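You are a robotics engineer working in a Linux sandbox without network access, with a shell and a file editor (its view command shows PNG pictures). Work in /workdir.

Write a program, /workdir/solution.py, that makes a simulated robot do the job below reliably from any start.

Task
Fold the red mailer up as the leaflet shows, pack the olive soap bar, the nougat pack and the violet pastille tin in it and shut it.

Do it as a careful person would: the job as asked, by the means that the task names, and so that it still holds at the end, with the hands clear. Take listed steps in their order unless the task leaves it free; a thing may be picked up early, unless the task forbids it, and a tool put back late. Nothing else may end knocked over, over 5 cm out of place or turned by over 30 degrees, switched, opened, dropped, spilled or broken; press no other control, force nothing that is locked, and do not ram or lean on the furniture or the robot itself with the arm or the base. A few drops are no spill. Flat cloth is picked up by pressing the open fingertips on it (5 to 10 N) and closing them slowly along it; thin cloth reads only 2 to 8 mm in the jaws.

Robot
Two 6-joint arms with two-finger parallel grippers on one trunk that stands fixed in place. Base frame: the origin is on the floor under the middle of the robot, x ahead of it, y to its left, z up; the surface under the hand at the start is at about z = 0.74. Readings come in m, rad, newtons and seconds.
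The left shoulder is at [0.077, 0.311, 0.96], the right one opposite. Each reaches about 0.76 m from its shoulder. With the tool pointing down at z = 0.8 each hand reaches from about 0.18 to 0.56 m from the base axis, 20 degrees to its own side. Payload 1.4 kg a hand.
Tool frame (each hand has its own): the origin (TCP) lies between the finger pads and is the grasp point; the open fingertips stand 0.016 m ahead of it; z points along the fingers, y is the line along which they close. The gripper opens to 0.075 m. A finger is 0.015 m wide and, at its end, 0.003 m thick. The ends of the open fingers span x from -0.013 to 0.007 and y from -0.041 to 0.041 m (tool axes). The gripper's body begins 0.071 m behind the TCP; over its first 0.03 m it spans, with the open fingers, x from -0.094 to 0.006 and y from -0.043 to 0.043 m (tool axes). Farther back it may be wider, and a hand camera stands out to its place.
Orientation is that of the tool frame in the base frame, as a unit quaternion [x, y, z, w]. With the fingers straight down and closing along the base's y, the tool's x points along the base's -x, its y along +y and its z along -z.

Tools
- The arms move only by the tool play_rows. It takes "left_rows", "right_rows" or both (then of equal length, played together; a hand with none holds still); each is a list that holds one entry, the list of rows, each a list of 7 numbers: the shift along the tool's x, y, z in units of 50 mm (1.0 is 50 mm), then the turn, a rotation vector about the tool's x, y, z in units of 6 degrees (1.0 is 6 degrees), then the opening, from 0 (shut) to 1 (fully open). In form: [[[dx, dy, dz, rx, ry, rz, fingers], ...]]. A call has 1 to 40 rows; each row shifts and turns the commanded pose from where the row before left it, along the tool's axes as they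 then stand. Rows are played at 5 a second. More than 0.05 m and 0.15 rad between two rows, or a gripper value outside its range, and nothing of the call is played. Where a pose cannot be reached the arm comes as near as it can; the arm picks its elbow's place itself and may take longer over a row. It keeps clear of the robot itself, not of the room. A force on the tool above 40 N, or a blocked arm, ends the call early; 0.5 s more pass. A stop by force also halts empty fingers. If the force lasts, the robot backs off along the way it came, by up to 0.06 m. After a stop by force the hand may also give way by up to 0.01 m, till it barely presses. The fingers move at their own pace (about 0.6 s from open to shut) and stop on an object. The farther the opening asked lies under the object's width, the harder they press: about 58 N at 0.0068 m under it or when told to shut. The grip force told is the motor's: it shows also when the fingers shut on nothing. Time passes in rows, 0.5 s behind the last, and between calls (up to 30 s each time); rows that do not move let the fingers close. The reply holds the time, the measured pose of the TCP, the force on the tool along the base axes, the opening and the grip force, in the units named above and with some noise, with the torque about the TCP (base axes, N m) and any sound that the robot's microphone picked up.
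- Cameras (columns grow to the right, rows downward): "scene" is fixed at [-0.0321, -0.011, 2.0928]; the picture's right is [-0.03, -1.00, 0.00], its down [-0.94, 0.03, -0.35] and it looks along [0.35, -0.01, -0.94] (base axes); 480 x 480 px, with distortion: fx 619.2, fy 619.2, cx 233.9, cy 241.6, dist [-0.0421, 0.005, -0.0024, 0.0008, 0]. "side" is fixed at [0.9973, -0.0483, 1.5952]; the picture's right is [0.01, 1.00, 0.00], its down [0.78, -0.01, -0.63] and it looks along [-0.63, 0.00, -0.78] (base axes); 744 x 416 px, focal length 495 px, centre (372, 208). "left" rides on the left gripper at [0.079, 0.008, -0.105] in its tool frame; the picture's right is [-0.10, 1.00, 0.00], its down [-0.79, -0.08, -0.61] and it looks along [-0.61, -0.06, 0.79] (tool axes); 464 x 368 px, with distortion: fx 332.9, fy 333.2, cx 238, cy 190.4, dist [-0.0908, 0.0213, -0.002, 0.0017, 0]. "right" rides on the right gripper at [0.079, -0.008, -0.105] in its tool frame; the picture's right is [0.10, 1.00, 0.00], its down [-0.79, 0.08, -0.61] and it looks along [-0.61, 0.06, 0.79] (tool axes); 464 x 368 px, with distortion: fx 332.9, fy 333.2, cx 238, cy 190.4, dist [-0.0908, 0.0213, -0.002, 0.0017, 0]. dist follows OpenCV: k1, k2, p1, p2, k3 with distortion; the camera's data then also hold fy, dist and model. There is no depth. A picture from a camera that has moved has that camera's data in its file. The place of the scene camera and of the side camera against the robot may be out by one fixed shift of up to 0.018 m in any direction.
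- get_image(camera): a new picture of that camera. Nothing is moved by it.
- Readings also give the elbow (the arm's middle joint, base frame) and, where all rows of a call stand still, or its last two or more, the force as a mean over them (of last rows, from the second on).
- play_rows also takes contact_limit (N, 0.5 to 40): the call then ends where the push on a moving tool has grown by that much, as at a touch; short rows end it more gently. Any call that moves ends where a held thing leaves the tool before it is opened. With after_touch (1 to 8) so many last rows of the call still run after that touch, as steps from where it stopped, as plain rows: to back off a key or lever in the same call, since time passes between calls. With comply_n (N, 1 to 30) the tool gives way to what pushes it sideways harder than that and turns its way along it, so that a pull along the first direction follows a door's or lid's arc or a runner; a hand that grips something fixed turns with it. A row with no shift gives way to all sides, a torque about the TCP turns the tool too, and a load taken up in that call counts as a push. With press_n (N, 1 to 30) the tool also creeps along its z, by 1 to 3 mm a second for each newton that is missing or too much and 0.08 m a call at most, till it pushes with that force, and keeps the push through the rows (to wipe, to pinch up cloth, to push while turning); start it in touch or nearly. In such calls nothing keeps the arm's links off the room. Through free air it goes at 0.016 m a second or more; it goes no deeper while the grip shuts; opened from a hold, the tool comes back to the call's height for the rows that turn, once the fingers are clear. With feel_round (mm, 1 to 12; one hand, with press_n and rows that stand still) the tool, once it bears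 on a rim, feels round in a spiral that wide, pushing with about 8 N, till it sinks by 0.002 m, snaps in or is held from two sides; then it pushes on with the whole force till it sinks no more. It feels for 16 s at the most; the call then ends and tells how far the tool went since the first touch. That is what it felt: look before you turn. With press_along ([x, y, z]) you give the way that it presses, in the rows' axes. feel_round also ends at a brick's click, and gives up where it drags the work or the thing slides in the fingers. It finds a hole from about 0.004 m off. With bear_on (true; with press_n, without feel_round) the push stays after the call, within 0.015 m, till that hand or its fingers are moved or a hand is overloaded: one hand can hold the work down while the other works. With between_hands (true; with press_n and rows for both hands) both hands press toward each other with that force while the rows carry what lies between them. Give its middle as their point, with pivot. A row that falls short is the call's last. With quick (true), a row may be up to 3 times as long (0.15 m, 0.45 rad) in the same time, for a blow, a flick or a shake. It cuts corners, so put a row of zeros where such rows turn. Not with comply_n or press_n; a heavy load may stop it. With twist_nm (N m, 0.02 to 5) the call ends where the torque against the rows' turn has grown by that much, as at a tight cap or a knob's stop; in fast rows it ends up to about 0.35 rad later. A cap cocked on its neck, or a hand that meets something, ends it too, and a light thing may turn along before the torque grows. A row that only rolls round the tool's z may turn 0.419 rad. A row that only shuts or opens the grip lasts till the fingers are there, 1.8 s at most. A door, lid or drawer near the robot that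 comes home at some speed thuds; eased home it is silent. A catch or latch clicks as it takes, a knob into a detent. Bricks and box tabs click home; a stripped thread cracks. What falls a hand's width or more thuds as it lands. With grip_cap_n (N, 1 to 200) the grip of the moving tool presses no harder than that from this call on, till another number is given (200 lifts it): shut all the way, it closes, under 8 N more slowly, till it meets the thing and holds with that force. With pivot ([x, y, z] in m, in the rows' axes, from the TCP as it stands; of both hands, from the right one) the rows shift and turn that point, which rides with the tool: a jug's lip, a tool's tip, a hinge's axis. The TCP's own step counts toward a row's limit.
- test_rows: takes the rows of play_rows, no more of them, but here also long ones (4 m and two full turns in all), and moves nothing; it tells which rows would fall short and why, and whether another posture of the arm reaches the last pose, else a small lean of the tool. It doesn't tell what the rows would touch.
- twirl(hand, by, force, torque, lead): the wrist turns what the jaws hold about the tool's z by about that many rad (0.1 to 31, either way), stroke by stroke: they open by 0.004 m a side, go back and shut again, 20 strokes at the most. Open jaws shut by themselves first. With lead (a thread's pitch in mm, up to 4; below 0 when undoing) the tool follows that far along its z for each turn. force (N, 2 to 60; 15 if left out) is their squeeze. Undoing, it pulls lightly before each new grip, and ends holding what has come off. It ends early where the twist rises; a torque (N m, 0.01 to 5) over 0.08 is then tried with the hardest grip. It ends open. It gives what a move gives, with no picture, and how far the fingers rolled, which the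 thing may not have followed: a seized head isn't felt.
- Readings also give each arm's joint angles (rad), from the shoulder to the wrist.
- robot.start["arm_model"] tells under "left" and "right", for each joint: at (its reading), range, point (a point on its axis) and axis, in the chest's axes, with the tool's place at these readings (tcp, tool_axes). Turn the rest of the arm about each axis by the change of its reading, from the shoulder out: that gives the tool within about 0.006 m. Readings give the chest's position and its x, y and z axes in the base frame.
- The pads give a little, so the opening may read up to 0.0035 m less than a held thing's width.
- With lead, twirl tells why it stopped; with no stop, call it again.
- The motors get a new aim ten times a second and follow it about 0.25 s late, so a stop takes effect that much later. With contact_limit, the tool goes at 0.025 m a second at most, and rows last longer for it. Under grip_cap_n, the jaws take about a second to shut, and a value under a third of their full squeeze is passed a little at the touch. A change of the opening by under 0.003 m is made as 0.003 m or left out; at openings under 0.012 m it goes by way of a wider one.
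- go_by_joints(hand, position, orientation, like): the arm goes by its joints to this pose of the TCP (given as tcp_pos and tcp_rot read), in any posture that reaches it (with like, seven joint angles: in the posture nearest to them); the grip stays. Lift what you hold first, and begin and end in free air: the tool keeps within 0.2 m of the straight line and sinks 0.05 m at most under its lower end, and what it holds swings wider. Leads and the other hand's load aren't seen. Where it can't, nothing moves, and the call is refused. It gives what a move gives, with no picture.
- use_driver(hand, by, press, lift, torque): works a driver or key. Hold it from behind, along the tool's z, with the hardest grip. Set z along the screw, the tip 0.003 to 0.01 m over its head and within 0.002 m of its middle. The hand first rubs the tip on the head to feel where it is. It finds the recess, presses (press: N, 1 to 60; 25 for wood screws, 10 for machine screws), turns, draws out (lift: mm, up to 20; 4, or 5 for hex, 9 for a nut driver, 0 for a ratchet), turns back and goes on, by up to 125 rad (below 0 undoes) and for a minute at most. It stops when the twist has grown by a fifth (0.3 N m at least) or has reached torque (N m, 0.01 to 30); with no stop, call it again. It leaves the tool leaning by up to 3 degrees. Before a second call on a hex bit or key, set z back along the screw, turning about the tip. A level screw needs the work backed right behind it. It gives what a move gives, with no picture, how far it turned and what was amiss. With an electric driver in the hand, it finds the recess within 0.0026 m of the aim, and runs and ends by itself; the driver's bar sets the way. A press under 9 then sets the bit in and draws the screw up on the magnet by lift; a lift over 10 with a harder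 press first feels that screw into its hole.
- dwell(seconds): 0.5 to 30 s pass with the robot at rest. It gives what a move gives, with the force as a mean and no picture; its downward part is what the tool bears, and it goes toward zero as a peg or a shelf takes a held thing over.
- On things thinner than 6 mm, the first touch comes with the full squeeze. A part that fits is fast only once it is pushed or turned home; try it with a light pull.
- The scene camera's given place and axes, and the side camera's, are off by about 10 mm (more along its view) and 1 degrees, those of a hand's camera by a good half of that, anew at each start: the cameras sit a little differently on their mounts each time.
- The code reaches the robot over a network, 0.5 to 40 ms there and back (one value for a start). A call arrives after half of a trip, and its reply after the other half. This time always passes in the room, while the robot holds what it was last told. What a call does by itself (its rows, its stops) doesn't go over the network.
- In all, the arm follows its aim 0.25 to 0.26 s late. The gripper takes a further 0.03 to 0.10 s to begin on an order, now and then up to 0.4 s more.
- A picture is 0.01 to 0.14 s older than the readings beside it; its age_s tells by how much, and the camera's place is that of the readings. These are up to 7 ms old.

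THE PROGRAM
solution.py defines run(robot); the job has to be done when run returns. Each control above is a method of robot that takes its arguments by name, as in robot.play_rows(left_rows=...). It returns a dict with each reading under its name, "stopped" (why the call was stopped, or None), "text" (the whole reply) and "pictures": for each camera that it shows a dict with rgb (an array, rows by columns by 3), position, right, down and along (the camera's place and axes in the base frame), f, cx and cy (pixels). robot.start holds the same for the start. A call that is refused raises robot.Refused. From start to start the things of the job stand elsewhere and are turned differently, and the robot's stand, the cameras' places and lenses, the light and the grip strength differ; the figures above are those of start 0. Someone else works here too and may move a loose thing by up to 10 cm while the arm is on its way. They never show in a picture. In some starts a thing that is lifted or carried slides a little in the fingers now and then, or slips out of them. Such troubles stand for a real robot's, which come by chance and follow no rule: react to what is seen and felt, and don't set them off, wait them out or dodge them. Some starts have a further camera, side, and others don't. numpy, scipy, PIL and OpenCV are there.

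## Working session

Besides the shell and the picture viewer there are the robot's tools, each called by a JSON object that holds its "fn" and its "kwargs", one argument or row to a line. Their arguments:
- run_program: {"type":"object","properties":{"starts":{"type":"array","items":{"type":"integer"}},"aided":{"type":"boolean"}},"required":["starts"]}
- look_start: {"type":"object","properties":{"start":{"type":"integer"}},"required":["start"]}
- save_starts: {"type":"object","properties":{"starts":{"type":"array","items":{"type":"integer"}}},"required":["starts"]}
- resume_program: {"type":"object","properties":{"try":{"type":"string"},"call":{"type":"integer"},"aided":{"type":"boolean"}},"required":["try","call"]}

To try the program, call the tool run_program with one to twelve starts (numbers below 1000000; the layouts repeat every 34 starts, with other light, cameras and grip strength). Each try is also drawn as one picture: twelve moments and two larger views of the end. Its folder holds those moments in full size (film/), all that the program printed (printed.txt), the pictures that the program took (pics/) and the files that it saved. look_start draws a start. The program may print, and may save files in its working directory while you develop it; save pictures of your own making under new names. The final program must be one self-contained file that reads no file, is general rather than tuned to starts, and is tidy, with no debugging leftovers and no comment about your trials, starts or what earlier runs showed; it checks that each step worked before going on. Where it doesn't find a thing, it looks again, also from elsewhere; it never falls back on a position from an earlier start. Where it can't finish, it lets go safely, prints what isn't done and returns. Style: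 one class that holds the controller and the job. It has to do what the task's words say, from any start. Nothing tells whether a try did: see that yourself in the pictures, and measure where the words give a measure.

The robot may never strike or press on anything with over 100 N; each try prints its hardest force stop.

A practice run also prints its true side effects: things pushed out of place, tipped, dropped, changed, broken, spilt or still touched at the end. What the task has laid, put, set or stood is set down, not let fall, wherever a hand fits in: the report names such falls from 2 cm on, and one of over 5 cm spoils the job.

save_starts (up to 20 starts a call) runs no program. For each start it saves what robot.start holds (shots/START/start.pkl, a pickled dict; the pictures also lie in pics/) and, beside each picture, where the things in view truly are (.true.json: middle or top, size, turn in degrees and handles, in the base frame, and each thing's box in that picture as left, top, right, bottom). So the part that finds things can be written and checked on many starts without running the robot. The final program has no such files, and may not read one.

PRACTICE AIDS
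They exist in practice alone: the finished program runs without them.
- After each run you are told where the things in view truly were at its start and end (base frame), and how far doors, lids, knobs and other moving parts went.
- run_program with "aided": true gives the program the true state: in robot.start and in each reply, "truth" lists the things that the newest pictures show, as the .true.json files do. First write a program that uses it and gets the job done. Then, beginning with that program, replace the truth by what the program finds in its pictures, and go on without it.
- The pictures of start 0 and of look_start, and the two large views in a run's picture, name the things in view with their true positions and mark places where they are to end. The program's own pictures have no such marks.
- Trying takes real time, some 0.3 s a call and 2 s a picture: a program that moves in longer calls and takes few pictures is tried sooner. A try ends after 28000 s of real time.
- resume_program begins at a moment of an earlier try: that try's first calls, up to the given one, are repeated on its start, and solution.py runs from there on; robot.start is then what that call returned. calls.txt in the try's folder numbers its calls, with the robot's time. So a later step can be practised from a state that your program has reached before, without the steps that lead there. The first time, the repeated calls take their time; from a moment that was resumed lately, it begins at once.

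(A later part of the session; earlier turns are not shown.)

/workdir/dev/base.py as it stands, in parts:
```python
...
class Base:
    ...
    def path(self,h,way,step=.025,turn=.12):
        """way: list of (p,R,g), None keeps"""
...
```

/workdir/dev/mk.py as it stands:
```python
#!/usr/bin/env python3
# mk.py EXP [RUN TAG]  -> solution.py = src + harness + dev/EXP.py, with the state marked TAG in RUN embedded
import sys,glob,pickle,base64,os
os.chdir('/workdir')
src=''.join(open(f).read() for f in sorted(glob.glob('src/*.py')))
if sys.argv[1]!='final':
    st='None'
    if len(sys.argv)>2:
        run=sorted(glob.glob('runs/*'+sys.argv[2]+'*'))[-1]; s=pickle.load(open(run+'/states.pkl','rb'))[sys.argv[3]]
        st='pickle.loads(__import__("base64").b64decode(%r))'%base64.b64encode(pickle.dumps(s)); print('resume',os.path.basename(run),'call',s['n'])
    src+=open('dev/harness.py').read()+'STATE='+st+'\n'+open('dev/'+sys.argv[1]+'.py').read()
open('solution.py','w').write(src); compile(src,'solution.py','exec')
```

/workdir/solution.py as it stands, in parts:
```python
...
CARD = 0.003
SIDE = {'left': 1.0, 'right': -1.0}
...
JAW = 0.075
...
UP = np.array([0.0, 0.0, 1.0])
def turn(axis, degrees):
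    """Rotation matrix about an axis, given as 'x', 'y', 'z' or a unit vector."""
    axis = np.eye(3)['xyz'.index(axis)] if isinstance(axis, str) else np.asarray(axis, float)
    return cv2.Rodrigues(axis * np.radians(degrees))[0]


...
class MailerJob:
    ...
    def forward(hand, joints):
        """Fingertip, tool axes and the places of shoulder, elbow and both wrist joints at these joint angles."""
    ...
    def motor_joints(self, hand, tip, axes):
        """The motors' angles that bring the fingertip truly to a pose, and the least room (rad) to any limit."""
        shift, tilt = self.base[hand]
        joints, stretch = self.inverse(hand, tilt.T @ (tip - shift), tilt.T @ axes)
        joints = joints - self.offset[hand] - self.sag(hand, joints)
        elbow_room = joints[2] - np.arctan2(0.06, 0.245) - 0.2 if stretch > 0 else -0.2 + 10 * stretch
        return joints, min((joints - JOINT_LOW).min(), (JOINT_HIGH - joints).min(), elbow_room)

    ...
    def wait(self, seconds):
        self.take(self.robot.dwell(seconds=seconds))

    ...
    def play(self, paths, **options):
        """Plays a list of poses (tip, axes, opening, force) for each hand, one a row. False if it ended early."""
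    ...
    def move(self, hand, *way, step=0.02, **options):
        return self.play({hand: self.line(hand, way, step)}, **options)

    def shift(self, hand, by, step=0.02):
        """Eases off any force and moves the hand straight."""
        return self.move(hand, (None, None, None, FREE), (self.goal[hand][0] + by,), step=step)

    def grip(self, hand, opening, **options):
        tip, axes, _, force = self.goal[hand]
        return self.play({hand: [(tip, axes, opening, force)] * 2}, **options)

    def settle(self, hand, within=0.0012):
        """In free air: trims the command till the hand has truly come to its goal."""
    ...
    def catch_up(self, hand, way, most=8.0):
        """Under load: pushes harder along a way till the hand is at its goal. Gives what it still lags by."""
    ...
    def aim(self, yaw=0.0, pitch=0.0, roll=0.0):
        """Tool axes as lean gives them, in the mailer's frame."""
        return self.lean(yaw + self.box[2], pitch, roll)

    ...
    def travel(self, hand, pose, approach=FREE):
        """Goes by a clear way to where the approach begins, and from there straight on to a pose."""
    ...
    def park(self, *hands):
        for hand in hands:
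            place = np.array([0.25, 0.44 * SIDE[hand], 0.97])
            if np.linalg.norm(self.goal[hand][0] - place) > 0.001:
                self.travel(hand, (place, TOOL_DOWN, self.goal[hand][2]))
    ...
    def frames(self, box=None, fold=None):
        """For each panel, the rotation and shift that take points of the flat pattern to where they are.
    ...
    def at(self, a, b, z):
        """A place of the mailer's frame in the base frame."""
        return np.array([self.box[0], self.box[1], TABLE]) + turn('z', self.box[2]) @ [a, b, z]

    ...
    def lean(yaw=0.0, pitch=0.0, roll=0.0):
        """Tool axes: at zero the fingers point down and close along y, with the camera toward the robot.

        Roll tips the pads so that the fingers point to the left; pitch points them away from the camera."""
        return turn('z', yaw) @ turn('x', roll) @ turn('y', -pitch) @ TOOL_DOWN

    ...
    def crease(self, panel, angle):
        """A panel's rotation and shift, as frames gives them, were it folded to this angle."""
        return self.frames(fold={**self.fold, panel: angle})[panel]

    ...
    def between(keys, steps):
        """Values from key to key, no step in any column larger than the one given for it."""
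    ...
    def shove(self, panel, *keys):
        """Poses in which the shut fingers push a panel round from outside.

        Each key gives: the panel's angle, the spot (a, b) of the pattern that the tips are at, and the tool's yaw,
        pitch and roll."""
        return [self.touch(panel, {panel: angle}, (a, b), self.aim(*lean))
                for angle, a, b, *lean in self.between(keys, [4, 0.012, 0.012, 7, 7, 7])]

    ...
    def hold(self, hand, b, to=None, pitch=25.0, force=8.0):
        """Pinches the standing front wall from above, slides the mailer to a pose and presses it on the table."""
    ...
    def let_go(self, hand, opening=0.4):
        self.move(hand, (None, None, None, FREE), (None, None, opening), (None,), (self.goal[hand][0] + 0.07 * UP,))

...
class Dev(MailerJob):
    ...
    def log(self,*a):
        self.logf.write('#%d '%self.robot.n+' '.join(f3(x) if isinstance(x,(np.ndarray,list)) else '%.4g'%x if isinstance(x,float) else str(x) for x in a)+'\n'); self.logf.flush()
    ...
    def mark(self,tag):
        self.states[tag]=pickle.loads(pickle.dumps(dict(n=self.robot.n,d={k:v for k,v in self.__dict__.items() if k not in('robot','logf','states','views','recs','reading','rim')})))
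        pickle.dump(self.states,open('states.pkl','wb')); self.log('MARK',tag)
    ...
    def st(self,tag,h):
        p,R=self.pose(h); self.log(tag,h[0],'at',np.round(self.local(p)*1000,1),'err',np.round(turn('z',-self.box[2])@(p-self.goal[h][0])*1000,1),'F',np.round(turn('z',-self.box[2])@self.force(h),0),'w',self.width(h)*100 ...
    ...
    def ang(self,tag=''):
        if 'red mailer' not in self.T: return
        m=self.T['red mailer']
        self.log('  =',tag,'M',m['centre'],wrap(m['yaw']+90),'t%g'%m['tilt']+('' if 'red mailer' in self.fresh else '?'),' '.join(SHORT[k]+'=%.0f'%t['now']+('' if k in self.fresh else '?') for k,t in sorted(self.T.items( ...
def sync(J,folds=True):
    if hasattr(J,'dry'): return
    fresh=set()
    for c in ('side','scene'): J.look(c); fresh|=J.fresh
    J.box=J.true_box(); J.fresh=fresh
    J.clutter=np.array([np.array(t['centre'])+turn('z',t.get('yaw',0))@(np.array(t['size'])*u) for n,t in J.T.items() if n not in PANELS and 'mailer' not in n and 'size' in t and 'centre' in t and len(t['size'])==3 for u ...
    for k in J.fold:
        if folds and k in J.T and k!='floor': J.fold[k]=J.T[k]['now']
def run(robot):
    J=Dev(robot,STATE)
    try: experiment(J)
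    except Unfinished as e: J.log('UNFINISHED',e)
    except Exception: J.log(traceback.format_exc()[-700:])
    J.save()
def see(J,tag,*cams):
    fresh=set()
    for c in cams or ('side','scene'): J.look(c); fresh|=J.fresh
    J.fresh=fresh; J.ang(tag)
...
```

```bash
cd /workdir; cat dev/x10.py; echo -------; cat dev/x16.py; echo ------; cat dev/x17.py; echo -----; cat dev/x20.py
```

```text
def front(J,H=-105,P=38,eb=.03,hold=(.097,.0),hl=(90,22,40),top=92,r4=28):
    h,o='left','right'; E=(-.1172,eb)
    J.pin(o,*hold,J.aim(*hl),height=.08)
    k=J.get_under(h,'floor',E,90); J.st('under',h)
    k2=(22,.006,2,.45,0,P,42); k3=(45,.018,0,.45,0,P,45); k4=(top,.02,0,.45,0,P,r4); k5=(64,.02,0,.3,0,P,26)
    J.play({h:J.stroke('floor',E,90,k,k2,k3,k4,lift=1.5),o:J.line(o,[(None,None,None,-16*UP)])}); J.fold.update(floor=top,back=top); J.st('top',h); J.look('scene'); J.ang()
    J.log(J.catch_up(h,J.crease('floor',top)[0][:,2]),J.goal[h][3]); J.wait(7); J.look('side'); J.ang()
    J.play({h:J.stroke('floor',E,90,k4,k5)}); J.grip(h,0.)
    J.fold.update(floor=64,back=64); J.st('pinch',h); J.look('scene'); J.ang()
    if J.width(h)<.001: raise Unfinished('no pinch')
    x,y,H0=J.box
    J.shift(o,-.07*J.goal[o][1][:,2]+.02*UP); J.park(o); J.st('free',h); J.fold['back']=.58*top; y=max(y,-.02)
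    J.play({h:J.carry(h,'front',(x,y,H0,5,59,0),(x,y,H0,0,70,3),(x,y,H0,0,90,2),(x,y,H,0,90,1))}); J.st('down',h); J.look('scene'); J.ang()
    J.play({h:J.carry(h,'front',(x,y,H,0,100,3),(x,y,H,0,147,4))}); J.st('over',h); J.look('side'); J.ang()
    J.wait(8); J.ang()
    J.play({h:J.carry(h,'front',(x,y,H,0,86,1),(x,y,-75,0,86,1))}); J.grip(h,.4); J.shift(h,.08*UP); J.park(h); sync(J); J.ang('released')
def turn_box(J,h,yaw,b,to):
    f,og=J.frames()['front']; R=turn('z',J.box[2])@turn('y',J.fold['front']-90)@J.lean(yaw); p=og+f@[-.09,b,0]
    J.travel(h,(p-.045*R[:,2],R,.4),height=.11); J.settle(h,.002); J.move(h,(p,),(None,None,0.)); J.grip(h,0.); J.st('pinch',h)
    J.play({h:J.carry(h,'front',(*to,0,J.fold['front'],1))}); J.st('turned',h); J.grip(h,.4); J.shift(h,-.05*J.goal[h][1][:,2]); J.park(h); sync(J); J.ang('turned')
def back(J,yaw=10,roll=62):
    h,o='right','left'; t=J.fold['back']
    J.pin(o,0,.187,J.aim(0,15,0),.85,force=14)
    K=[(t-6,.19,-.17,yaw,0,roll),(t-6,.19,-.11,yaw,0,roll),(90,.19,-.07,yaw,0,roll-4),(150,.18,-.06,yaw,0,42)]
    J.travel(h,J.shove('back',K[0])[0],height=.14); J.settle(h,.003); J.st('at',h)
    for i in range(3):
        J.play({h:J.shove('back',*K[i:i+2])}); J.st('lid%d'%i,h); J.look('side'); J.ang()
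    J.wait(8); J.play({h:J.shove('back',K[3],(72,.19,-.08,yaw,0,roll-8),(72,.19,-.19,yaw,0,roll-8))}); J.fold['back']=86; J.park(h); J.shift(o,.08*UP); J.park(o); sync(J); J.ang('back')
def experiment(J):
    sync(J); front(J); J.mark('front')
    turn_box(J,'right',90,-.045,(.39,-.04,-28)); J.mark('turned')
    if J.fold['back']<40: return
    back(J); J.mark('back')
-------
def back(J,yaw=10,roll=62,end=151):
    h,o='right','left'; t=J.fold['back']; A=.208
    J.pin(o,0,.196,J.aim(0,15,0),.55,force=16)
    K=[(t-7,A,-.16,yaw,0,roll),(t-7,A,-.085,yaw,0,roll),(90,A,-.06,yaw,0,roll-4),(120,.18,-.05,yaw,0,48),(end,.135,-.04,yaw,0,35)]
    J.travel(h,J.shove('back',K[0])[0]); J.settle(h,.003); J.st('at',h)
    J.play({h:J.shove('back',*K)}); J.fold['back']=end-4; J.st('lid',h); see(J,'','side')
    J.log(J.catch_up(h,J.crease('back',end)[0][:,2]),J.goal[h][3]); see(J,'','side')
    J.wait(9); J.fold['back']=86; J.play({h:J.shove('back',K[4],K[3],(86,A,-.07,yaw,0,roll-8),(80,A,-.19,yaw,0,roll-8))}); J.park(h); J.shift(o,.08*UP); J.park(o); sync(J); J.ang('back')
def ears(J,h,roll=62):
    s=SIDE[h]; o=OTHER[h]
    for name,sa,yaws,end in (('back',1,(0,0,16,36),146),('front',-1,(0,0,12,17),140)):
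        p=f'{h} {name} ear'; a=sa*.070
        K=[(-14,a,s*.13,s*yaws[0],0,-s*roll),(30,a,s*.13,s*yaws[1],0,-s*roll),(90,a,s*.127,s*yaws[2],0,-s*roll),(end,a,s*.127,s*yaws[3],0,-s*roll)]
        first=J.shove(p,K[0])[0]; out=J.aim(*K[0][3:])[:,2]
        J.travel(h,first,.05*out); J.settle(h,.002); J.st('at',h); see(J,'','side')
        for i in range(3):
            J.play({h:J.shove(p,*K[i:i+2])}); see(J,'','side')
        J.st(name,h)
        J.log(J.catch_up(h,J.crease(p,end)[0][:,2],5),J.goal[h][3]); J.wait(7); see(J,'','side')
        J.fold[p]=84; J.shift(h,-.09*J.goal[h][1][:,2]); J.st('out',h); see(J,'','side')
    J.park(h)
def experiment(J):
    sync(J)
    if not 70<J.fold['back']: return
    J.hold('right',.02,(.39,-.02,0)); J.st('hold','right'); see(J,'','side'); ears(J,'left'); J.let_go('right'); J.park('right'); sync(J); J.ang('L')
    J.hold('left',-.02,(.39,-.0,0)); J.st('hold','left'); ears(J,'right'); J.let_go('left'); J.park('left'); sync(J); J.ang('R'); J.mark('ears')
------
def ear(J,h,name,roll=62):
    s=SIDE[h]; sa,yaws,end=dict(back=(1,(0,0,16,36),146),front=(-1,(0,0,12,17),140))[name]
    p=f'{h} {name} ear'; a=sa*.074
    K=[(-35,a,s*.133,s*yaws[0],0,-s*roll),(30,a,s*.13,s*yaws[1],0,-s*roll),(90,a,s*.127,s*yaws[2],0,-s*roll),(end,a,s*.127,s*yaws[3],0,-s*roll)]
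    first=J.shove(p,K[0])[0]; out=J.aim(*K[0][3:])[:,2]
    J.travel(h,first,.05*out); J.settle(h,.002)
    J.play({h:J.shove(p,*K)}); J.catch_up(h,J.crease(p,end)[0][:,2],5); J.wait(7)
    J.fold[p]=84; J.shift(h,-.09*J.goal[h][1][:,2]); see(J,name,'side')
def nudge(J,h):
    s=SIDE[h]; K=[(62,.185,s*.11,0,0,-s*62),(96,.185,s*.11,0,0,-s*62)]
    first=J.shove('back',K[0])[0]; J.travel(h,first,.04*first[1][:,2]); J.play({h:J.shove('back',*K)}); see(J,'nudge','side'); J.fold['back']=85
    J.play({h:J.shove('back',K[1],(72,*K[0][1:]))}); J.shift(h,-.06*first[1][:,2]); see(J,'','side')
def lift_side(J,h):
    s=SIDE[h]; o=OTHER[h]; p=f'{h} outer'; E=(.008,s*.2238)
    k=J.get_under(h,p,E,0); J.st('under',h)
    k2=(25,.006,2,.45,0,35,40); k3=(50,.016,0,.45,0,34,38); k4=(92,.018,0,.45,0,33,15); k5=(50,.016,0,.45,0,33,40)
    J.play({h:J.stroke(p,E,0,k,k2,k3,k4,lift=1.5)}); J.fold[p]=90; J.wait(4)
    J.fold[p]=50; J.play({h:J.stroke(p,E,0,k4,k5,(50,-.02,0,.45,0,33,40))}); see(J,'lifted','side')
def roll(J,h):
    s=SIDE[h]; p=f'{h} outer'
    K=[(35,0,s*.2,0,33,-s*52),(60,0,s*.197,0,33,-s*42),(90,0,s*.197,0,33,-s*20)]
    first=J.shove(p,K[0])[0]; J.travel(h,first,.04*first[1][:,2])
    J.play({h:J.shove(p,*K)}); J.fold[p]=90; J.st('up2',h); see(J,'','side'); J.mark('up2')
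    R=[(0,.034,0,20,2),(30,.034,.5,20,3.5),(60,.034,.76,18,3),(90,.034,.68,16,3),(120,.034,.56,14,3),(150,.034,.39,8,2),(172,.036,.24,0,0)]
    for i in range(len(R)-1):
        J.play({h:J.roll_over(h,*R[i:i+2])}); J.fold.update({f'{h} top':min(R[i+1][0],90),f'{h} inner':max(R[i+1][0]-90,0)}); J.st('r%d'%R[i+1][0],h); see(J,'','side')
    J.move(h,(J.at(0,s*.090,.027),J.aim(0,33,0),.1),(None,None,0.),(None,)); J.st('shut',h); see(J,'shut'); J.wait(3)
def experiment(J):
    J.max_stops=2; sync(J)
    J.hold('right',.02); ear(J,'left','back'); J.let_go('right'); J.park('right','left'); sync(J); J.ang('ears'); J.mark('ears')
    J.hold('left',.02,pitch=36,force=14); lift_side(J,'right'); nudge(J,'right'); roll(J,'right')
    J.let_go('right',.9); see(J,'free'); J.let_go('left'); J.park('right','left'); sync(J); J.ang('R'); J.mark('R')
-----
def ear(J,h,name,roll=62):
    s=SIDE[h]; sa,yaws,end=dict(back=(1,(0,0,16,36),146),front=(-1,(0,0,12,17),140))[name]
    p=f'{h} {name} ear'; a=sa*.074
    K=[(-35,a,s*.133,s*yaws[0],0,-s*roll),(30,a,s*.13,s*yaws[1],0,-s*roll),(90,a,s*.127,s*yaws[2],0,-s*roll),(end,a,s*.127,s*yaws[3],0,-s*roll)]
    first=J.shove(p,K[0])[0]; out=J.aim(*K[0][3:])[:,2]
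    J.travel(h,first,.05*out); J.settle(h,.002)
    J.play({h:J.shove(p,*K)}); J.catch_up(h,J.crease(p,end)[0][:,2],5); J.wait(7)
    J.fold[p]=84; J.shift(h,-.09*J.goal[h][1][:,2]); see(J,name,'side')
def nudge(J,h):
    s=SIDE[h]; K=[(62,.185,s*.11,0,0,-s*62),(96,.185,s*.11,0,0,-s*62)]
    first=J.shove('back',K[0])[0]; J.travel(h,first,.04*first[1][:,2]); J.play({h:J.shove('back',*K)}); see(J,'nudge','side'); J.fold['back']=85
    J.play({h:J.shove('back',K[1],(72,*K[0][1:]))}); J.shift(h,-.06*first[1][:,2]); see(J,'','side')
def lift_side(J,h):
    s=SIDE[h]; o=OTHER[h]; p=f'{h} outer'; E=(.008,s*.2238)
    k=J.get_under(h,p,E,0); J.st('under',h)
    k2=(25,.006,2,.45,0,35,40); k3=(50,.016,0,.45,0,34,38); k4=(92,.018,0,.45,0,33,15); k5=(50,.016,0,.45,0,33,40)
    J.play({h:J.stroke(p,E,0,k,k2,k3,k4,lift=1.5)}); J.fold[p]=90; J.wait(4)
    J.fold[p]=50; J.play({h:J.stroke(p,E,0,k4,k5,(50,-.02,0,.45,0,33,40))}); see(J,'lifted','side')
def roll(J,h):
    s=SIDE[h]; p=f'{h} outer'
    K=[(35,0,s*.2,0,33,-s*52),(60,0,s*.197,0,33,-s*42),(90,0,s*.197,0,33,-s*20)]
    first=J.shove(p,K[0])[0]; J.travel(h,first,.04*first[1][:,2])
    J.play({h:J.shove(p,*K)}); J.fold[p]=90; J.st('up2',h); see(J,'','side'); 
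    R=[(0,.034,0,20,2),(30,.034,.5,20,3.5),(60,.034,.76,18,3),(90,.036,.7,10,3),(120,.042,.68,-4,3),(150,.05,.58,-14,2)]
    if not J.play({h:J.roll_over(h,*R)}): J.play({h:J.roll_over(h,*R[-2:])})
    J.fold.update({f'{h} top':90,f'{h} inner':90}); J.st('r150',h); see(J,'','side'); J.mark('r150'); close(J,h)
def close(J,h):
    s=SIDE[h]; A=.028
    def P(rho,w,F=FREE,l=.04):
        r=np.radians(rho); return (J.at(A,s*(.0948+l*np.sin(r)-w/2*np.cos(r)),.0645-l*np.cos(r)-w/2*np.sin(r)),J.aim(0,50,s*rho),0.,F)
    J.move(h,(*P(14,.04,l=.034)[:2],.58),step=.008); J.st('pitched',h); see(J,'','side')
    J.play({h:[P(14,.03)]*3},grip_cap_n=45); J.st('shut',h); see(J,'shut','side')
    J.move(h,P(0,.0095),step=.003); J.st('rho0',h); see(J,'','side')
    J.grip(h,0.,grip_cap_n=14); J.st('light',h); see(J,'','side')
    for f in (8,16,24):
        J.move(h,(J.at(A,s*.09,.016),None,None,-f*UP),step=.004); J.st('palm%d'%f,h); see(J,'','side')
    J.grip(h,.6,grip_cap_n=200); J.let_go(h,.8); see(J,'free','side')
def press(J,h,b):
    s=SIDE[h]; R=J.aim(0,33,0)
    J.move(h,(J.at(0,b,.082),R,0.)); J.settle(h); J.move(h,(J.at(0,b,.069),),(None,None,None,-16*UP),step=.005); J.wait(.5); J.st('press',h)
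    J.shift(h,.05*UP); see(J,'','side')
def probe(J,h):
    R=J.aim(-90*SIDE[h],0,0); J.travel(h,(J.at(0,.02*SIDE[h],.012),R,.6),-.09*UP); J.settle(h)
    for a in (-.012,-.02,-.026): J.move(h,(J.at(a,.02*SIDE[h],.012),),step=.004); J.st('probe',h); see(J,'p','side')
    J.move(h,(J.at(-.012,.02*SIDE[h],.012),),(J.at(-.012,.02*SIDE[h],.12),)); J.park(h); sync(J)
PACK={'olive soap bar':(.046,0,.051,0,33,18,10),'violet pastille tin':(.05,-.019,-.025,0,20,0,10),'nougat pack':(.032,.032,-.025,90,18,22,6.5)}
def pack(J,h,name):
    s=SIDE[h]; w,a,b,yaw,pitch,roll,cap=PACK[name]; t=J.T[name]; c=np.array(t['centre']); c[2]=TABLE+.004+.01*np.sin(np.radians(pitch))
    yaws=[t['yaw']+90+180*k for k in range(-2,3)] if 'tin' not in name else [-20*s]
    py=max(yaws,key=lambda y:J.motor_joints(h,c,J.lean(y,pitch))[1]); R=J.lean(py,pitch); c=c+.003*R[:,0]*[1,1,0]; op=min(1,(w+.026)/JAW)
    J.travel(h,(c+.025*UP,R,op),-.03*UP); J.settle(h); J.move(h,(c,),step=.01); J.st('at',h); J.grip(h,0.,grip_cap_n=cap); J.st('grip',h); J.shift(h,.06*UP); J.st('lift',h)
    T=turn('z',J.box[2])@(turn('y',-roll) if yaw else turn('x',roll*np.sign(b))); R=T@J.lean(-s*yaw,pitch); p=J.at(a,b,c[2]-TABLE+CARD+.002+w/2*abs(np.sin(np.radians(roll))))+.003*R[:,0]*[1,1,0]
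    down=-T[:,2]*[.6,.6,0]-UP
    J.travel(h,(p-.085*down,R,0.),-.02*UP); J.settle(h); J.st('over',h); J.move(h,(p-.01*down,),step=.012); J.st('in',h); J.move(h,(p,None,None,-2*UP),step=.005); J.st('down',h); see(J,'','side')
    J.move(h,(None,None,(w+.007)/JAW,FREE),(None,)); J.st('open',h); J.move(h,(p-.1*down,),step=.012); J.grip(h,.5,grip_cap_n=200); J.park(h); sync(J); J.ang(name); J.log(J.local(np.array(J.T[name]['centre'])),J.T[name]['yaw']-J.box[2],J.T[name]['tilt'])
def experiment(J):
    J.max_stops=3; close(J,'left'); J.let_go('right'); J.park('right','left'); sync(J); J.ang('L'); J.mark('sides')
    if J.fold['left outer']<85: return
    probe(J,'left'); pack(J,'left','olive soap bar'); pack(J,'left','violet pastille tin'); pack(J,'right','nougat pack'); J.mark('packed')
```

```bash
cd /workdir; ls runs | tail -5; ls runs/053_start6 runs/053_start6/pics | tail -30; tail -12 runs/053_start6/log.txt; cat dev/fake.py tmp/d.py dev/mont.py
```

```text
049_start6
050_start6
051_start6
052_start6
053_start6
394_scene.json
394_scene.png
401_side.json
401_side.png
403_side.json
403_side.png
405_side.json
405_side.png
408_side.json
408_side.png
409_scene.json
409_scene.png
422_side.json
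422_side.png
427_side.json
427_side.png
428_scene.json
428_scene.png
442_side.json
442_side.png
447_side.json
447_side.png
448_scene.json
448_scene.png
464_side.json
464_side.png
469_side.json
469_side.png
470_scene.json
470_scene.png
#387 [-0.0226 -0.0221 0.012] -18 0
#393 at r at [72.5 -330.2 12.1] err [0.5 -1.1 5] F [-8 3 1] w 58.5
#394 grip r at [72.8 -328.8 10.2] err [0.8 0.3 3.1] F [1 -1 0] w 31.2
#395 lift r at [73 -327.7 64.5] err [1 1.3 -2.6] F [8 -2 -2] w 31.2
#400 over r at [12.7 -28.5 101.4] err [-0.6 -0.7 -1.6] F [1 -0 0] w 31.2
#401 in r at [29.8 -29.3 26.1] err [-0.3 -1.5 -1.9] F [-1 -1 -1] w 31.2
#402 down r at [28.3 -30 17.1] err [-4.1 -2.1 -1] F [-2 -0 5] w 31.2
#403   =  M [0.4 -0.036 0.741] 11 t0 
#404 open r at [30.8 -27.9 18.1] err [-1.6 -0 0.1] F [-1 -1 1] w 39.3
#409   = nougat pack M [0.4 -0.036 0.741] 11 t0 back=88? front=89? LBE=90? LFE=90? LI=108? LO=90? LT=70? RBE=90? RFE=90? RI=87? RO=90? RT=93?
#409 [0.0314 -0.0326 0.011] 1 0
#409 MARK packed
# offline check: runs job steps on an ideal kinematic robot and reports the least clearances (mm) since the last report
import sys,pickle,os,numpy as np
sys.path.insert(0,'/workdir'); os.chdir('/workdir/tmp')
import solution as S
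from solution import *
class Stub:
    class Refused(Exception): pass
    def __init__(s,st=6): s.start=dict(pickle.load(open(f'../shots/{st}/start.pkl','rb')),text='')
RAD=dict(fore=.04,knuck=.068,wrist=.053,body=.03,cam=.015,fing=.016)
def caps(h,q):
    p,R,ch=MailerJob.forward(h,q); T=lambda *v:p+R@v
    seg=dict(fore=(ch[1],ch[2]),knuck=(ch[2],ch[3]),wrist=(ch[3],T(-.045,0,-.09)),body=(T(-.075,0,-.09),T(-.015,0,-.09)),cam=(T(0,0,-.135),T(.08,0,-.125)),fing=(T(-.03,0,-.06),T(0,0,0)))
    return np.vstack([np.linspace(*seg[k],6) for k in RAD])
RR=np.repeat(list(RAD.values()),6); NM=np.repeat(list(RAD),6); BP=MailerJob.body_points()
PATHS={n:PANELS[n][3][:,:2].astype('f') for n in PANELS}
class Dry(Dev):
    dry=True; quiet=False; panels=True
    def __init__(s,box,fold={}):
        super().__init__(Stub()); s.box=np.array(box,float); s.fold.update(fold); s.worst={}; s.reports=[]; s.calls=0; s.rows=0
        s.goal={h:(np.array([.25,.44*SIDE[h],.97]),TOOL_DOWN,1.,FREE) for h in SIDE}; s.sent={h:s.goal[h][:2] for h in SIDE}
    def sag(s,h,j): return np.zeros(6)
    def pose(s,h): return s.goal[h][:2] if hasattr(s,'goal') else s.read_pose(h)
    def width(s,h): return max(s.goal[h][2]*JAW,getattr(s,'held',.0025)) if hasattr(s,'goal') else JAW
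    def m(s,k,v,note=''):
        if v<s.worst.get(k,(9,))[0]: s.worst[k]=(v,note)
    def check(s,moving):
        C={}
        for h in SIDE:
            tip,R,op,F=s.goal[h]; q,room=s.motor_joints(h,tip,R); qc,room2=s.motor_joints(h,*MailerJob.command(s,h,tip,R,F)); C[h]=caps(h,qc)
            if h not in moving: continue
            if np.any(F): room=min(room,room2)
            lim=np.minimum(q-JOINT_LOW,JOINT_HIGH-q); s.m('room_'+h[0],room/10,'j%d'%(lim.argmin()+1) if lim.min()<=room+.03 else 'far')
            for qq in (q,qc):
                p,A,ch=s.forward(h,qq); P=np.vstack([s.finger_points(op)[::5],BP])@A.T+p; box=lambda P:np.linalg.norm(np.maximum(np.abs(P-[0,0,.845])-[.16,.43,.027],0),axis=1).min()
                s.m('plat_'+h[0],min(box(P),box(np.linspace(ch[2],ch[3],3))-.045))
            arm=np.vstack([np.linspace(ch[1],ch[2],8),np.linspace(ch[0],ch[1],8)]); s.m('self_'+h[0],np.linalg.norm(P[-40:,None]-arm[None],axis=2).min()-.045)
            B=BP@R.T+tip; Fp=s.finger_points(op); Fp=Fp[Fp[:,2]<-.035]@R.T+tip; s.m('table_'+h[0],min(B[:,2].min(),Fp[:,2].min()+.005)-TABLE)
            if s.panels:
                LK=np.vstack([np.linspace(ch[2],ch[3],3),np.linspace(ch[1],ch[2],6)]); LK=np.vstack([np.linspace(*s.forward(h,q)[2][2:4],3),np.linspace(*s.forward(h,q)[2][1:3],6)])
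                for name in ('lid','flap','left wing','right wing'):
                    ax,o=s.frames()[name]; Pp=s.rim[name][0]@ax.T+o; s.m('link_'+h[0],np.linalg.norm(Pp[:,None]-LK[None],axis=2).min()-.045,SHORT[name])
                for name,(ax,o) in s.frames().items():
                    if ax[2,2]>.995 and o[2]<.745: continue
                    L=(B-o)@ax; L=L[np.abs(L[:,2])<.015]; lo,hi=PATHS[name].min(0)-.015,PATHS[name].max(0)+.015; L=L[((L[:,:2]>lo)&(L[:,:2]<hi)).all(1)]
                    if len(L): s.m('card_'+h[0],min(np.hypot(max(0,-cv2.pointPolygonTest(PATHS[name],(float(l[0]),float(l[1])),True)),l[2]) for l in L),SHORT[name])
        D=np.linalg.norm(C['left'][:,None]-C['right'][None],axis=2)-RR[:,None]-RR[None]; i,j=np.unravel_index(D.argmin(),D.shape); s.m('arms',D.min(),NM[i]+'/'+NM[j])
    def play(s,paths,**o):
        n=max(map(len,paths.values())); s.calls+=1; s.rows+=n
        for i in range(n):
            for h,p in paths.items(): s.goal[h]=(*p[min(i,len(p)-1)],FREE)[:4]; s.sent[h]=MailerJob.command(s,h,*s.goal[h][:2],s.goal[h][3])
            if i%2==1 or i==n-1: s.check(paths)
        return True
    def st(s,tag='',*a):
        lim=dict(link=.01,room=.008,plat=.015,self=.01,table=.008,card=.01,arms=.025)
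        t=' '.join('%s=%.0f%s'%(k,v*1000,'('+n+')' if n else '') for k,(v,n) in s.worst.items() if v<lim[k.split('_')[0]]); s.worst={}
        if t: s.reports.append(tag.strip()+': '+t)
    ang=note=st
    def wait(s,t): pass
    def settle(s,*a,**k): pass
    def mark(s,t): pass
    def look(s,n): pass
    def log(s,*a): pass
    def track(s,*a,**k): return True
def run(f,boxes,fold={}):
    for b in boxes:
        J=Dry(b,fold); f(J); J.st('end'); print(b,' | '.join(J.reports) or 'ok')
import sys,time; sys.path.insert(0,'/workdir/dev'); import fake,solution as S
from solution import *
DONE={'front':90,'back':89,**{f'{s} {n}':90 for s in SIDE for n in ('front ear','back ear','outer','top','inner')}}
def f(J):
    J.T=S.STATE['d']['T']
    for h,n in (('left','olive soap bar'),('left','violet pastille tin'),('right','nougat pack')): S.pack(J,h,n)
fake.run(f,[(.41,-.05,0)],DONE)
def g(J): J.hold('right',-.045,pitch=36,force=14); S.lift_side(J,'left'); S.roll(J,'left')
fake.run(g,[(.41,-.05,0)],{k:v for k,v in DONE.items() if k not in('left outer','left top','left inner')})
import sys,glob,os,cv2,numpy as np
# usage: mont.py run cols scale [patterns]
run=sorted(glob.glob('/workdir/runs/*'+sys.argv[1]+'*'))[-1] if sys.argv[1]!='-' else sorted(glob.glob('/workdir/runs/*'))[-1]
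cols=int(sys.argv[2]); sc=float(sys.argv[3]); fs=[]
for p in sys.argv[4:] or ['*']:
    crop=None
    if ':' in p: p,c=p.split(':'); crop=[int(x) for x in c.split(',')]
    fs+=[(f,crop) for f in sorted(glob.glob(run+'/pics/*'+p+'*.png')) if not os.path.basename(f).startswith('000') or '000' in p]
ims=[]
for f,c in fs:
    im=cv2.imread(f)
    if c: im=im[c[1]:c[3],c[0]:c[2]]
    im=cv2.resize(im,None,fx=sc,fy=sc,interpolation=cv2.INTER_CUBIC if sc>1 else cv2.INTER_AREA)
    cv2.putText(im,os.path.basename(f)[:-4],(3,14),0,.5,(0,255,255),1); ims.append(im)
H=max(i.shape[0] for i in ims); W=max(i.shape[1] for i in ims); rows=-(-len(ims)//cols)
out=np.zeros((rows*H,cols*W,3),'u1')
for k,i in enumerate(ims): out[k//cols*H:k//cols*H+i.shape[0],k%cols*W:k%cols*W+i.shape[1]]=i
cv2.imwrite('/workdir/tmp/m.png',out); print(run,len(ims),out.shape)
```

```bash
cd /workdir; python3 dev/mont.py 053 2 2 '469_side:220,60,560,400' '470_scene:100,40,400,380'; grep MARK runs/053_start6/log.txt; tail -5 runs/053_start6/calls.txt; python3 - <<'E'
import cv2
im=cv2.imread('/workdir/start0/pics/000_side.png'); print(im.shape)
E
```

```text
/workdir/runs/053_start6 2 (680, 1360, 3)
#333 MARK sides
#409 MARK packed
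405 698.8 s play_rows
406 699.8 s play_rows
407 704.4 s play_rows
408 704.4 s get_image
409 704.5 s get_image
(416, 744, 3)
```

View /workdir/tmp/m.png

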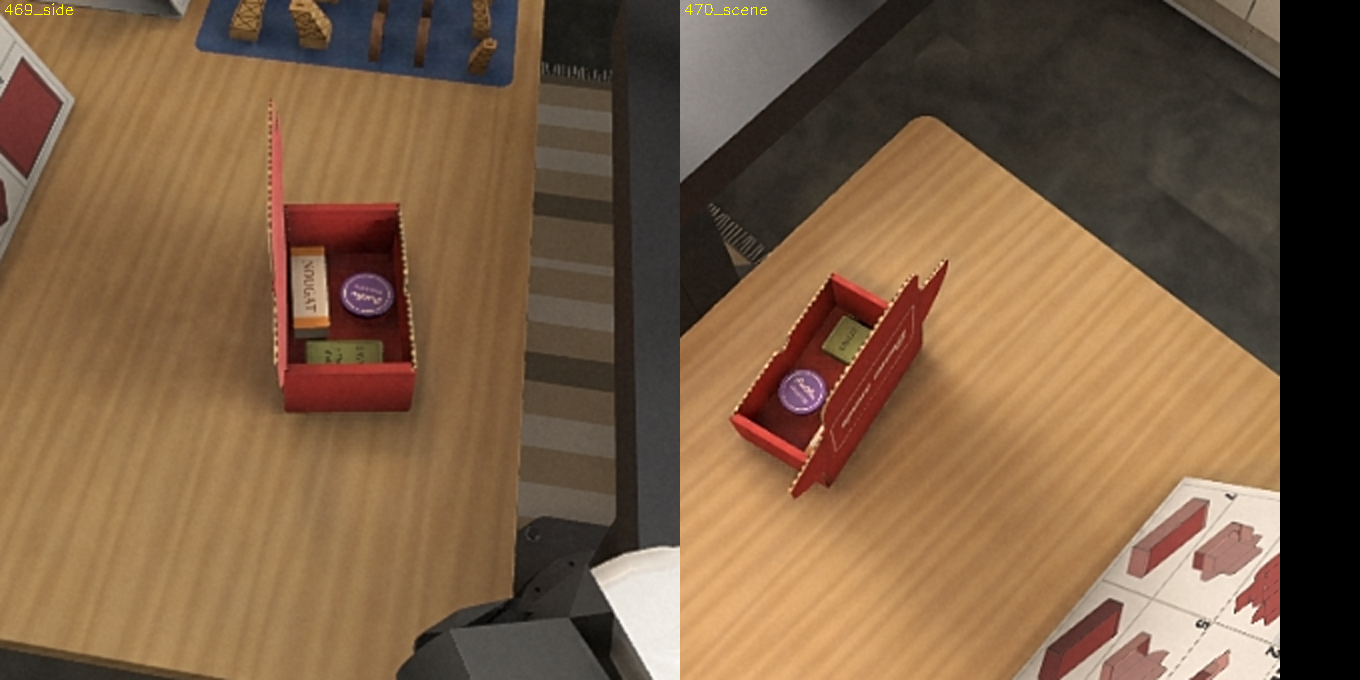

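```bash
cd /workdir
cat > dev/x21.py <<'E'
def press(J,h,b=None):
    s=SIDE[h]; R=J.aim(0,33,0); b=s*.09 if b is None else b
    J.travel(h,(J.at(0,b,.082),R,0.),-.02*UP); J.settle(h); J.move(h,(J.at(0,b,.069),),(None,None,None,-16*UP),step=.005); J.wait(.5); J.st('press',h)
    J.shift(h,.05*UP); see(J,'','side')
def flap_pose(J,h,F,P,L=0,op=0.,back=0.):
    s=SIDE[h]; fr,og=J.frames(fold={**J.fold,'flap':F,'lid':L})['flap']
    R=fr@turn('y',90)@J.lean(-90*s,P)
    return og+fr@[.2216+.014,s*.032,0]-back*R[:,2],R,op
def flap(J,h,P=55,top=125):
    s=SIDE[h]; A=turn('z',J.box[2])[:,0]
    first=flap_pose(J,h,0,P,op=.5); J.travel(h,first,.065*first[1][:,2]); J.settle(h,.002); J.st('at',h); see(J,'','side')
    J.grip(h,0.); J.st('pinch',h)
    K=[(0,0),(20,3.5),(45,2),(top,1)]
    for i in range(3):
        J.play({h:[(*flap_pose(J,h,F,P),f*A) for F,f in J.between(K[i:i+2],[5,1])]}); J.fold['flap']=K[i+1][0]; J.st('F%d'%K[i+1][0],h); see(J,'','side')
    J.wait(8); J.fold['flap']=rest=.58*top
    J.play({h:[flap_pose(J,h,F,P) for F, in J.between([(top,),(rest,)],[5])]}); J.grip(h,.3); J.move(h,flap_pose(J,h,rest,P,op=.3,back=.085)); J.st('out',h); see(J,'flap','side')
def wing(J,h,roll=62,end=152):
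    s=SIDE[h]; p=f'{h} wing'; a=.175; yaws=(0,0,16,38)
    K=[(-25,a,s*.128,s*yaws[0],0,-s*roll),(30,a,s*.126,s*yaws[1],0,-s*roll),(90,a,s*.124,s*yaws[2],0,-s*roll),(end,a,s*.124,s*yaws[3],0,-s*roll)]
    first=J.shove(p,K[0])[0]; out=J.aim(*K[0][3:])[:,2]
    J.travel(h,first,.05*out); J.settle(h,.002); J.st('at',h)
    for i in range(3):
        J.play({h:J.shove(p,*K[i:i+2])}); J.fold[p]=K[i+1][0]; J.st('W%d'%K[i+1][0],h); see(J,'','side')
    J.log(J.catch_up(h,J.crease(p,end)[0][:,2],5),J.goal[h][3]); see(J,'','side'); J.wait(8)
    J.fold[p]=86; J.play({h:J.shove(p,K[3],(80,*K[2][1:]))}); J.shift(h,-.08*J.goal[h][1][:,2]); see(J,'wing','side')
def experiment(J):
    J.max_stops=2; sync(J); press(J,'left'); J.park('left'); sync(J); J.ang('pressed'); J.mark('pressed')
    J.hold('right',-.045,pitch=36,force=12); flap(J,'left'); J.mark('flap'); wing(J,'left'); J.let_go('right'); J.park('right','left'); sync(J); J.ang('LW'); J.mark('LW')
    J.hold('left',.045,pitch=36,force=12); wing(J,'right'); J.let_go('left'); J.park('right','left'); sync(J); J.ang('RW'); J.mark('RW')
E
python3 dev/mk.py x21 053 packed; cat > tmp/d.py <<'E'
import sys,time; sys.path.insert(0,'/workdir/dev'); import fake,solution as S
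from solution import *
DONE={'front':90,'back':89,**{f'{s} {n}':90 for s in SIDE for n in ('front ear','back ear','outer','top','inner')}}
for P in (40,55,68):
  print(P)
  def g(J): J.hold('right',-.045,pitch=36,force=12); S.flap(J,'left',P); S.wing(J,'left')
  for b in [(.40,-.036,11),(.40,-.03,0),(.43,-.1,0),(.40,.05,0)]:
    try: fake.run(g,[b],DONE)
    except Unfinished as e: print(b,e)
E
python3 tmp/d.py
```

```text
resume 053_start6 call 409
40
(0.4, -0.036, 11) F125: room_l=-77(j4) plat_l=8 card_l=0(front) arms=23(body/body) | out: room_l=-66(j4) plat_l=7 card_l=6(front) arms=21(body/body)
(0.4, -0.03, 0) F125: room_l=-78(j4) card_l=0(front) | out: room_l=-67(j4) card_l=6(front)
(0.43, -0.1, 0) at: room_l=3(far) | F125: room_l=-51(j4) card_l=0(front) arms=24(body/body) | out: room_l=-40(j4) card_l=6(front) arms=21(body/body)
(0.4, 0.05, 0) F125: room_l=-99(j4) plat_l=11 card_l=0(front) | out: room_l=-89(j4) plat_l=10 card_l=6(front)
55
(0.4, -0.036, 11) F125: room_l=-72(j4) card_l=1(LO) | out: room_l=-62(j4) card_l=6(front)
(0.4, -0.03, 0) F125: room_l=-71(j4) card_l=1(LO) | out: room_l=-61(j4) card_l=6(front)
(0.43, -0.1, 0) F125: room_l=-44(j4) card_l=1(LO) | out: room_l=-34(j4) card_l=6(front)
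(0.4, 0.05, 0) F125: room_l=-92(j4) card_l=1(LO) | out: room_l=-81(j4) card_l=6(front)
68
(0.4, -0.036, 11) F125: room_l=-61(j4) card_l=1(LFE) | out: room_l=-52(j4) card_l=8(front)
(0.4, -0.03, 0) F125: room_l=-58(j4) card_l=1(LFE) | out: room_l=-49(j4) card_l=8(front)
(0.43, -0.1, 0) F125: room_l=-31(j4) card_l=1(LFE) | out: room_l=-23(j4) card_l=8(front)
(0.4, 0.05, 0) F125: room_l=-79(j4) card_l=1(LFE) | out: room_l=-68(j4) card_l=8(front)
```

```bash
cd /workdir; cat > tmp/r.py <<'E'
import sys,time; sys.path.insert(0,'/workdir/dev'); import fake,solution as S
from solution import *
DONE={'front':90,'back':89,**{f'{s} {n}':90 for s in SIDE for n in ('front ear','back ear','outer','top','inner')}}
J=fake.Dry((.4,0,0),DONE)
def pose(F,P,sb,flip):
    fr,og=J.frames(fold={**J.fold,'flap':F})['flap']
    R=fr@turn('y',90)@(J.lean(-90*sb,P) if not flip else J.lean(90*sb,-P))
    return og+fr@[.2216+.014,sb*.032,0],R
for sb,flip in ((1,0),(1,1),(-1,0),(-1,1)):
  print('sb',sb,'flip',flip)
  for x,y in ((.40,-.04),(.44,-.04),(.44,-.12),(.48,-.04)):
    out=[]
    for H in range(-120,61,20):
        J.box=np.array([x,y,H]); best=(-1,0)
        for P in (30,45,60,70,80):
            top=-1
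            for F in range(0,141,10):
                p,R=pose(F,P,sb,flip); q,room=J.motor_joints('left',p,R); ch=J.forward('left',q)[2]
                box=lambda P:np.linalg.norm(np.maximum(np.abs(P-[0,0,.845])-[.16,.43,.027],0),axis=1).min()
                if room<.08 or box(ch[2:])<.06: break
                top=F
            if top>best[0]: best=(top,P)
        out.append('%d:%d/%d'%(H,*best) if best[0]>0 else '')
    print((x,y),' '.join(out))
E
python3 tmp/r.py
```

```text
sb 1 flip 0
(0.4, -0.04)      -20:90/70 0:80/30 20:90/30 40:90/30 60:90/45
(0.44, -0.04)       0:90/80 20:90/30 40:90/30 60:90/45
(0.44, -0.12)       0:100/80 20:90/45 40:90/30 60:100/60
(0.48, -0.04)       0:100/80 20:90/30 40:90/30 60:90/45
sb 1 flip 1
(0.4, -0.04)      -20:100/70    
(0.44, -0.04)          
(0.44, -0.12)          
(0.48, -0.04)       0:90/30   
sb -1 flip 0
(0.4, -0.04) -120:90/30 -100:80/30 -80:80/30       
(0.44, -0.04) -120:90/30 -100:90/30 -80:80/45       
(0.44, -0.12) -120:90/30 -100:90/45 -80:90/80       
(0.48, -0.04) -120:90/30 -100:90/30 -80:100/80       
sb -1 flip 1
(0.4, -0.04)   -80:80/30       
(0.44, -0.04)   -80:80/30       
(0.44, -0.12)          
(0.48, -0.04)          
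```

```bash
cd /workdir; cat > dev/x21.py <<'E'
def press(J,h,b=None):
    s=SIDE[h]; R=J.aim(0,33,0); b=s*.09 if b is None else b
    J.travel(h,(J.at(0,b,.082),R,0.),-.02*UP); J.settle(h); J.move(h,(J.at(0,b,.069),),(None,None,None,-16*UP),step=.005); J.wait(.5); J.st('press',h)
    J.shift(h,.05*UP); see(J,'','side')
def flap_pose(J,h,F,P,L=0,op=0.,back=0.):
    s=SIDE[h]; fr,og=J.frames(fold={**J.fold,'flap':F,'lid':L})['flap']
    R=fr@turn('y',90)@J.lean(-90*s,P)
    return og+fr@[.2216+.012,s*.015,0]-back*R[:,2],R,op
def flap(J,h,P=32,top=78):
    s=SIDE[h]; A=turn('z',J.box[2])[:,0]; L=J.fold['lid']
    first=flap_pose(J,h,0,P,L,op=.5); J.travel(h,first,.07*first[1][:,2]); J.settle(h,.002); J.st('at',h); see(J,'','side')
    J.grip(h,0.); J.st('pinch',h); J.move(h,(None,None,None,-7*UP))
    K=[(0,0,7),(20,2.5,7),(45,1.5,6),(top,.5,4)]
    for i in range(3):
        J.play({h:[(*flap_pose(J,h,F,P,L),f*A-d*UP) for F,f,d in J.between(K[i:i+2],[5,1,2])]}); J.fold['flap']=K[i+1][0]; J.st('F%d'%K[i+1][0],h); see(J,'','side')
    J.wait(6); J.fold['flap']=rest=.6*top
    J.play({h:[flap_pose(J,h,F,P,L) for F, in J.between([(top,),(rest,)],[5])]}); J.grip(h,.3); J.move(h,flap_pose(J,h,rest,P,L,op=.3,back=.085)); J.st('out',h); see(J,'flap','side')
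def wing(J,h,roll=62,end=152):
    s=SIDE[h]; p=f'{h} wing'; a=.175; yaws=(0,0,16,38)
    K=[(-25,a,s*.128,s*yaws[0],0,-s*roll),(30,a,s*.126,s*yaws[1],0,-s*roll),(90,a,s*.124,s*yaws[2],0,-s*roll),(end,a,s*.124,s*yaws[3],0,-s*roll)]
    first=J.shove(p,K[0])[0]; out=J.aim(*K[0][3:])[:,2]
    J.travel(h,first,.05*out); J.settle(h,.002); J.st('at',h)
    for i in range(3):
        J.play({h:J.shove(p,*K[i:i+2])}); J.fold[p]=K[i+1][0]; J.st('W%d'%K[i+1][0],h); see(J,'','side')
    J.log(J.catch_up(h,J.crease(p,end)[0][:,2],5),J.goal[h][3]); see(J,'','side'); J.wait(8)
    J.fold[p]=86; J.play({h:J.shove(p,K[3],(80,*K[2][1:]))}); J.shift(h,-.08*J.goal[h][1][:,2]); see(J,'wing','side')
def astride(J,h,L,e,gap,w,tau,fwd=0,down=0,shut=False,P=28):
    s=SIDE[h]; fr,og=J.frames(fold={**J.fold,'lid':L})['lid']; R=J.aim(-90*s,P,s*tau); Y=s*R[:,1]
    p=og+fr@[.2216-e,s*.01,-CARD/2-gap]-w/2*Y
    return p,R,0. if shut else w/JAW,fwd*fr[:,2]+down*fr@[-1,0,0]
def experiment(J):
    J.max_stops=2; sync(J); press(J,'left'); J.park('left'); sync(J); J.ang('pressed'); J.mark('pressed')
    J.hold('right',-.045,pitch=36,force=12); wing(J,'left'); J.let_go('right'); J.park('right','left'); sync(J); J.ang('LW'); J.mark('LW')
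    J.hold('left',.045,pitch=36,force=12); wing(J,'right'); J.let_go('left'); J.park('right','left'); sync(J); J.ang('RW'); J.mark('RW')
    flap(J,'left'); J.park('left'); sync(J); J.ang('F'); J.mark('F')
E
python3 dev/mk.py x21 053 packed; cat > tmp/d.py <<'E'
import sys,time; sys.path.insert(0,'/workdir/dev'); import fake,solution as S
from solution import *
DONE={'front':90,'back':89,**{f'{s} {n}':90 for s in SIDE for n in ('front ear','back ear','outer','top','inner')}}
def g(J): J.hold('right',-.045,pitch=36,force=12); S.wing(J,'left'); J.let_go('right'); J.park('right','left');J.hold('left',.045,pitch=36,force=12); S.wing(J,'right'); J.let_go('left'); J.park('right','left'); S.flap(J,'left')
for b in [(.40,-.036,11),(.40,-.03,0),(.43,-.1,0),(.40,.05,0)]:
    try: fake.run(g,[b],DONE)
    except Unfinished as e: print(b,e)
E
python3 tmp/d.py
```

```text
resume 053_start6 call 409
(0.4, -0.036, 11) at: room_r=-51(far) self_r=-0 | W30: room_r=-26(far) self_r=9
(0.4, -0.03, 0) ok
(0.43, -0.1, 0) at: room_r=-37(j4) self_r=-1 | W30: room_r=-2(j4) | at: room_l=-47(far) | pinch: room_l=-41(far) | F20: room_l=-41(far)
(0.4, 0.05, 0) ok
```

```bash
cd /workdir; python3 - <<'E'
s=open('dev/x21.py').read()
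s=s.replace("J.hold('right',-.045,pitch=36,force=12); wing(J,'left')","J.hold('right',-.045,(.40,-.005,-2),pitch=36,force=12); sync(J); J.ang('held'); wing(J,'left')")
open('dev/x21.py','w').write(s)
E
python3 dev/mk.py x21 053 packed
```

```text
resume 053_start6 call 409
```

{"fn": "resume_program", "kwargs": {
  "try": "053_start6",
  "call": 409,
  "aided": true
}}

```text
start 6: the program ran to its end; ended at 845 s after 80 calls; force stops 0; side effects: none; picture: runs/054_start6/film.png
truly, at the start (base frame, m): red mailer middle [0.417, -0.08, 0.741], turned -90.0 degrees; olive soap bar middle [0.566, 0.16, 0.748], turned -23.0 degrees; red mailer inside top [0.421, -0.08, 0.743], turned -90.0 degrees; nougat pack middle [0.536, -0.344, 0.748], turned -64.0 degrees; violet pastille tin middle [0.382, 0.238, 0.748], turned -32.0 degrees; red mailer right front ear middle [0.333, -0.194, 0.741], turned to -0.0 degrees (shut 90.0, open 0.0); red mailer front wall middle [0.332, -0.08, 0.741], turned to 0.0 degrees (shut 90.0, open 0.0); red mailer left front ear middle [0.333, 0.034, 0.741], turned to -0.0 degrees (shut 90.0, open 0.0); red mailer right outer wall middle [0.417, -0.205, 0.741], turned to -0.0 degrees (shut 90.0, open 0.0); red mailer right wall top middle [0.417, -0.24, 0.741], turned to 0.0 degrees (shut 90.0, open 0.0); red mailer left wall top middle [0.417, 0.08, 0.741], turned to 0.0 degrees (shut 90.0, open 0.0); red mailer left inner wall middle [0.417, 0.114, 0.741], turned to 0.0 degrees (shut 90.0, open 0.0); red mailer left outer wall middle [0.417, 0.045, 0.741], turned to -0.0 degrees (shut 90.0, open 0.0); red mailer right inner wall middle [0.417, -0.274, 0.741], turned to 0.0 degrees (shut 90.0, open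 0.0); red mailer right back ear middle [0.501, -0.194, 0.741], turned to 0.0 degrees (shut 90.0, open 0.0); red mailer back wall middle [0.503, -0.08, 0.741], turned to -0.0 degrees (shut 90.0, open 0.0)
truly, at the end (base frame, m): red mailer middle [0.405, -0.01, 0.741], turned -90.0 degrees; olive soap bar middle [0.408, 0.023, 0.751], turned 90.0 degrees; red mailer inside top [0.409, -0.01, 0.743], turned -90.0 degrees; nougat pack middle [0.437, -0.047, 0.751], turned 0.0 degrees; violet pastille tin middle [0.382, -0.032, 0.752], turned -18.0 degrees; small tower leg middle [0.299, -0.414, 0.766], turned -90.0 degrees; small tower leg middle [0.305, -0.483, 0.766], turned 90.0 degrees; tower arch middle [0.368, -0.435, 0.762], turned -90.0 degrees; small tower leg middle [0.299, -0.546, 0.766], turned 0.0 degrees; tower arch middle [0.368, -0.52, 0.762], turned -90.0 degrees; tower arch middle [0.42, -0.435, 0.762], turned -90.0 degrees; small tower leg middle [0.299, -0.603, 0.766], turned -90.0 degrees; tower arch middle [0.42, -0.52, 0.762], turned -90.0 degrees; large tower leg middle [0.497, -0.431, 0.773], turned 180.0 degrees; large tower leg middle [0.487, -0.517, 0.773], turned -90.0 degrees; narrow tower shaft middle [0.34, -0.66, 0.761], turned -90.0 degrees
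truly, parts that move: red mailer right front ear turns from 90 (shut) to 0 (open) degrees: -0 at the start, -0 to 89.5 on the way, 89.5 at the end; red mailer front wall turns from 90 (shut) to 0 (open) degrees: 0 at the start, 0 to 90.3 on the way, 88.9 at the end; red mailer left front ear turns from 90 (shut) to 0 (open) degrees: -0 at the start, -0 to 90.9 on the way, 89.3 at the end; red mailer right outer wall turns from 90 (shut) to 0 (open) degrees: -0 at the start, -0 to 89.6 on the way, 89.6 at the end; red mailer right wall top turns from 90 (shut) to 0 (open) degrees: 0 at the start, 0 to 92.6 on the way, 92 at the end; red mailer left wall top turns from 90 (shut) to 0 (open) degrees: 0 at the start, 0 to 98.2 on the way, 67.6 at the end; red mailer left inner wall turns from 90 (shut) to 0 (open) degrees: 0 at the start, 0 to 111.4 on the way, 84.5 at the end; red mailer left outer wall turns from 90 (shut) to 0 (open) degrees: -0 at the start, -0 to 90.4 on the way, 87.7 at the end
```

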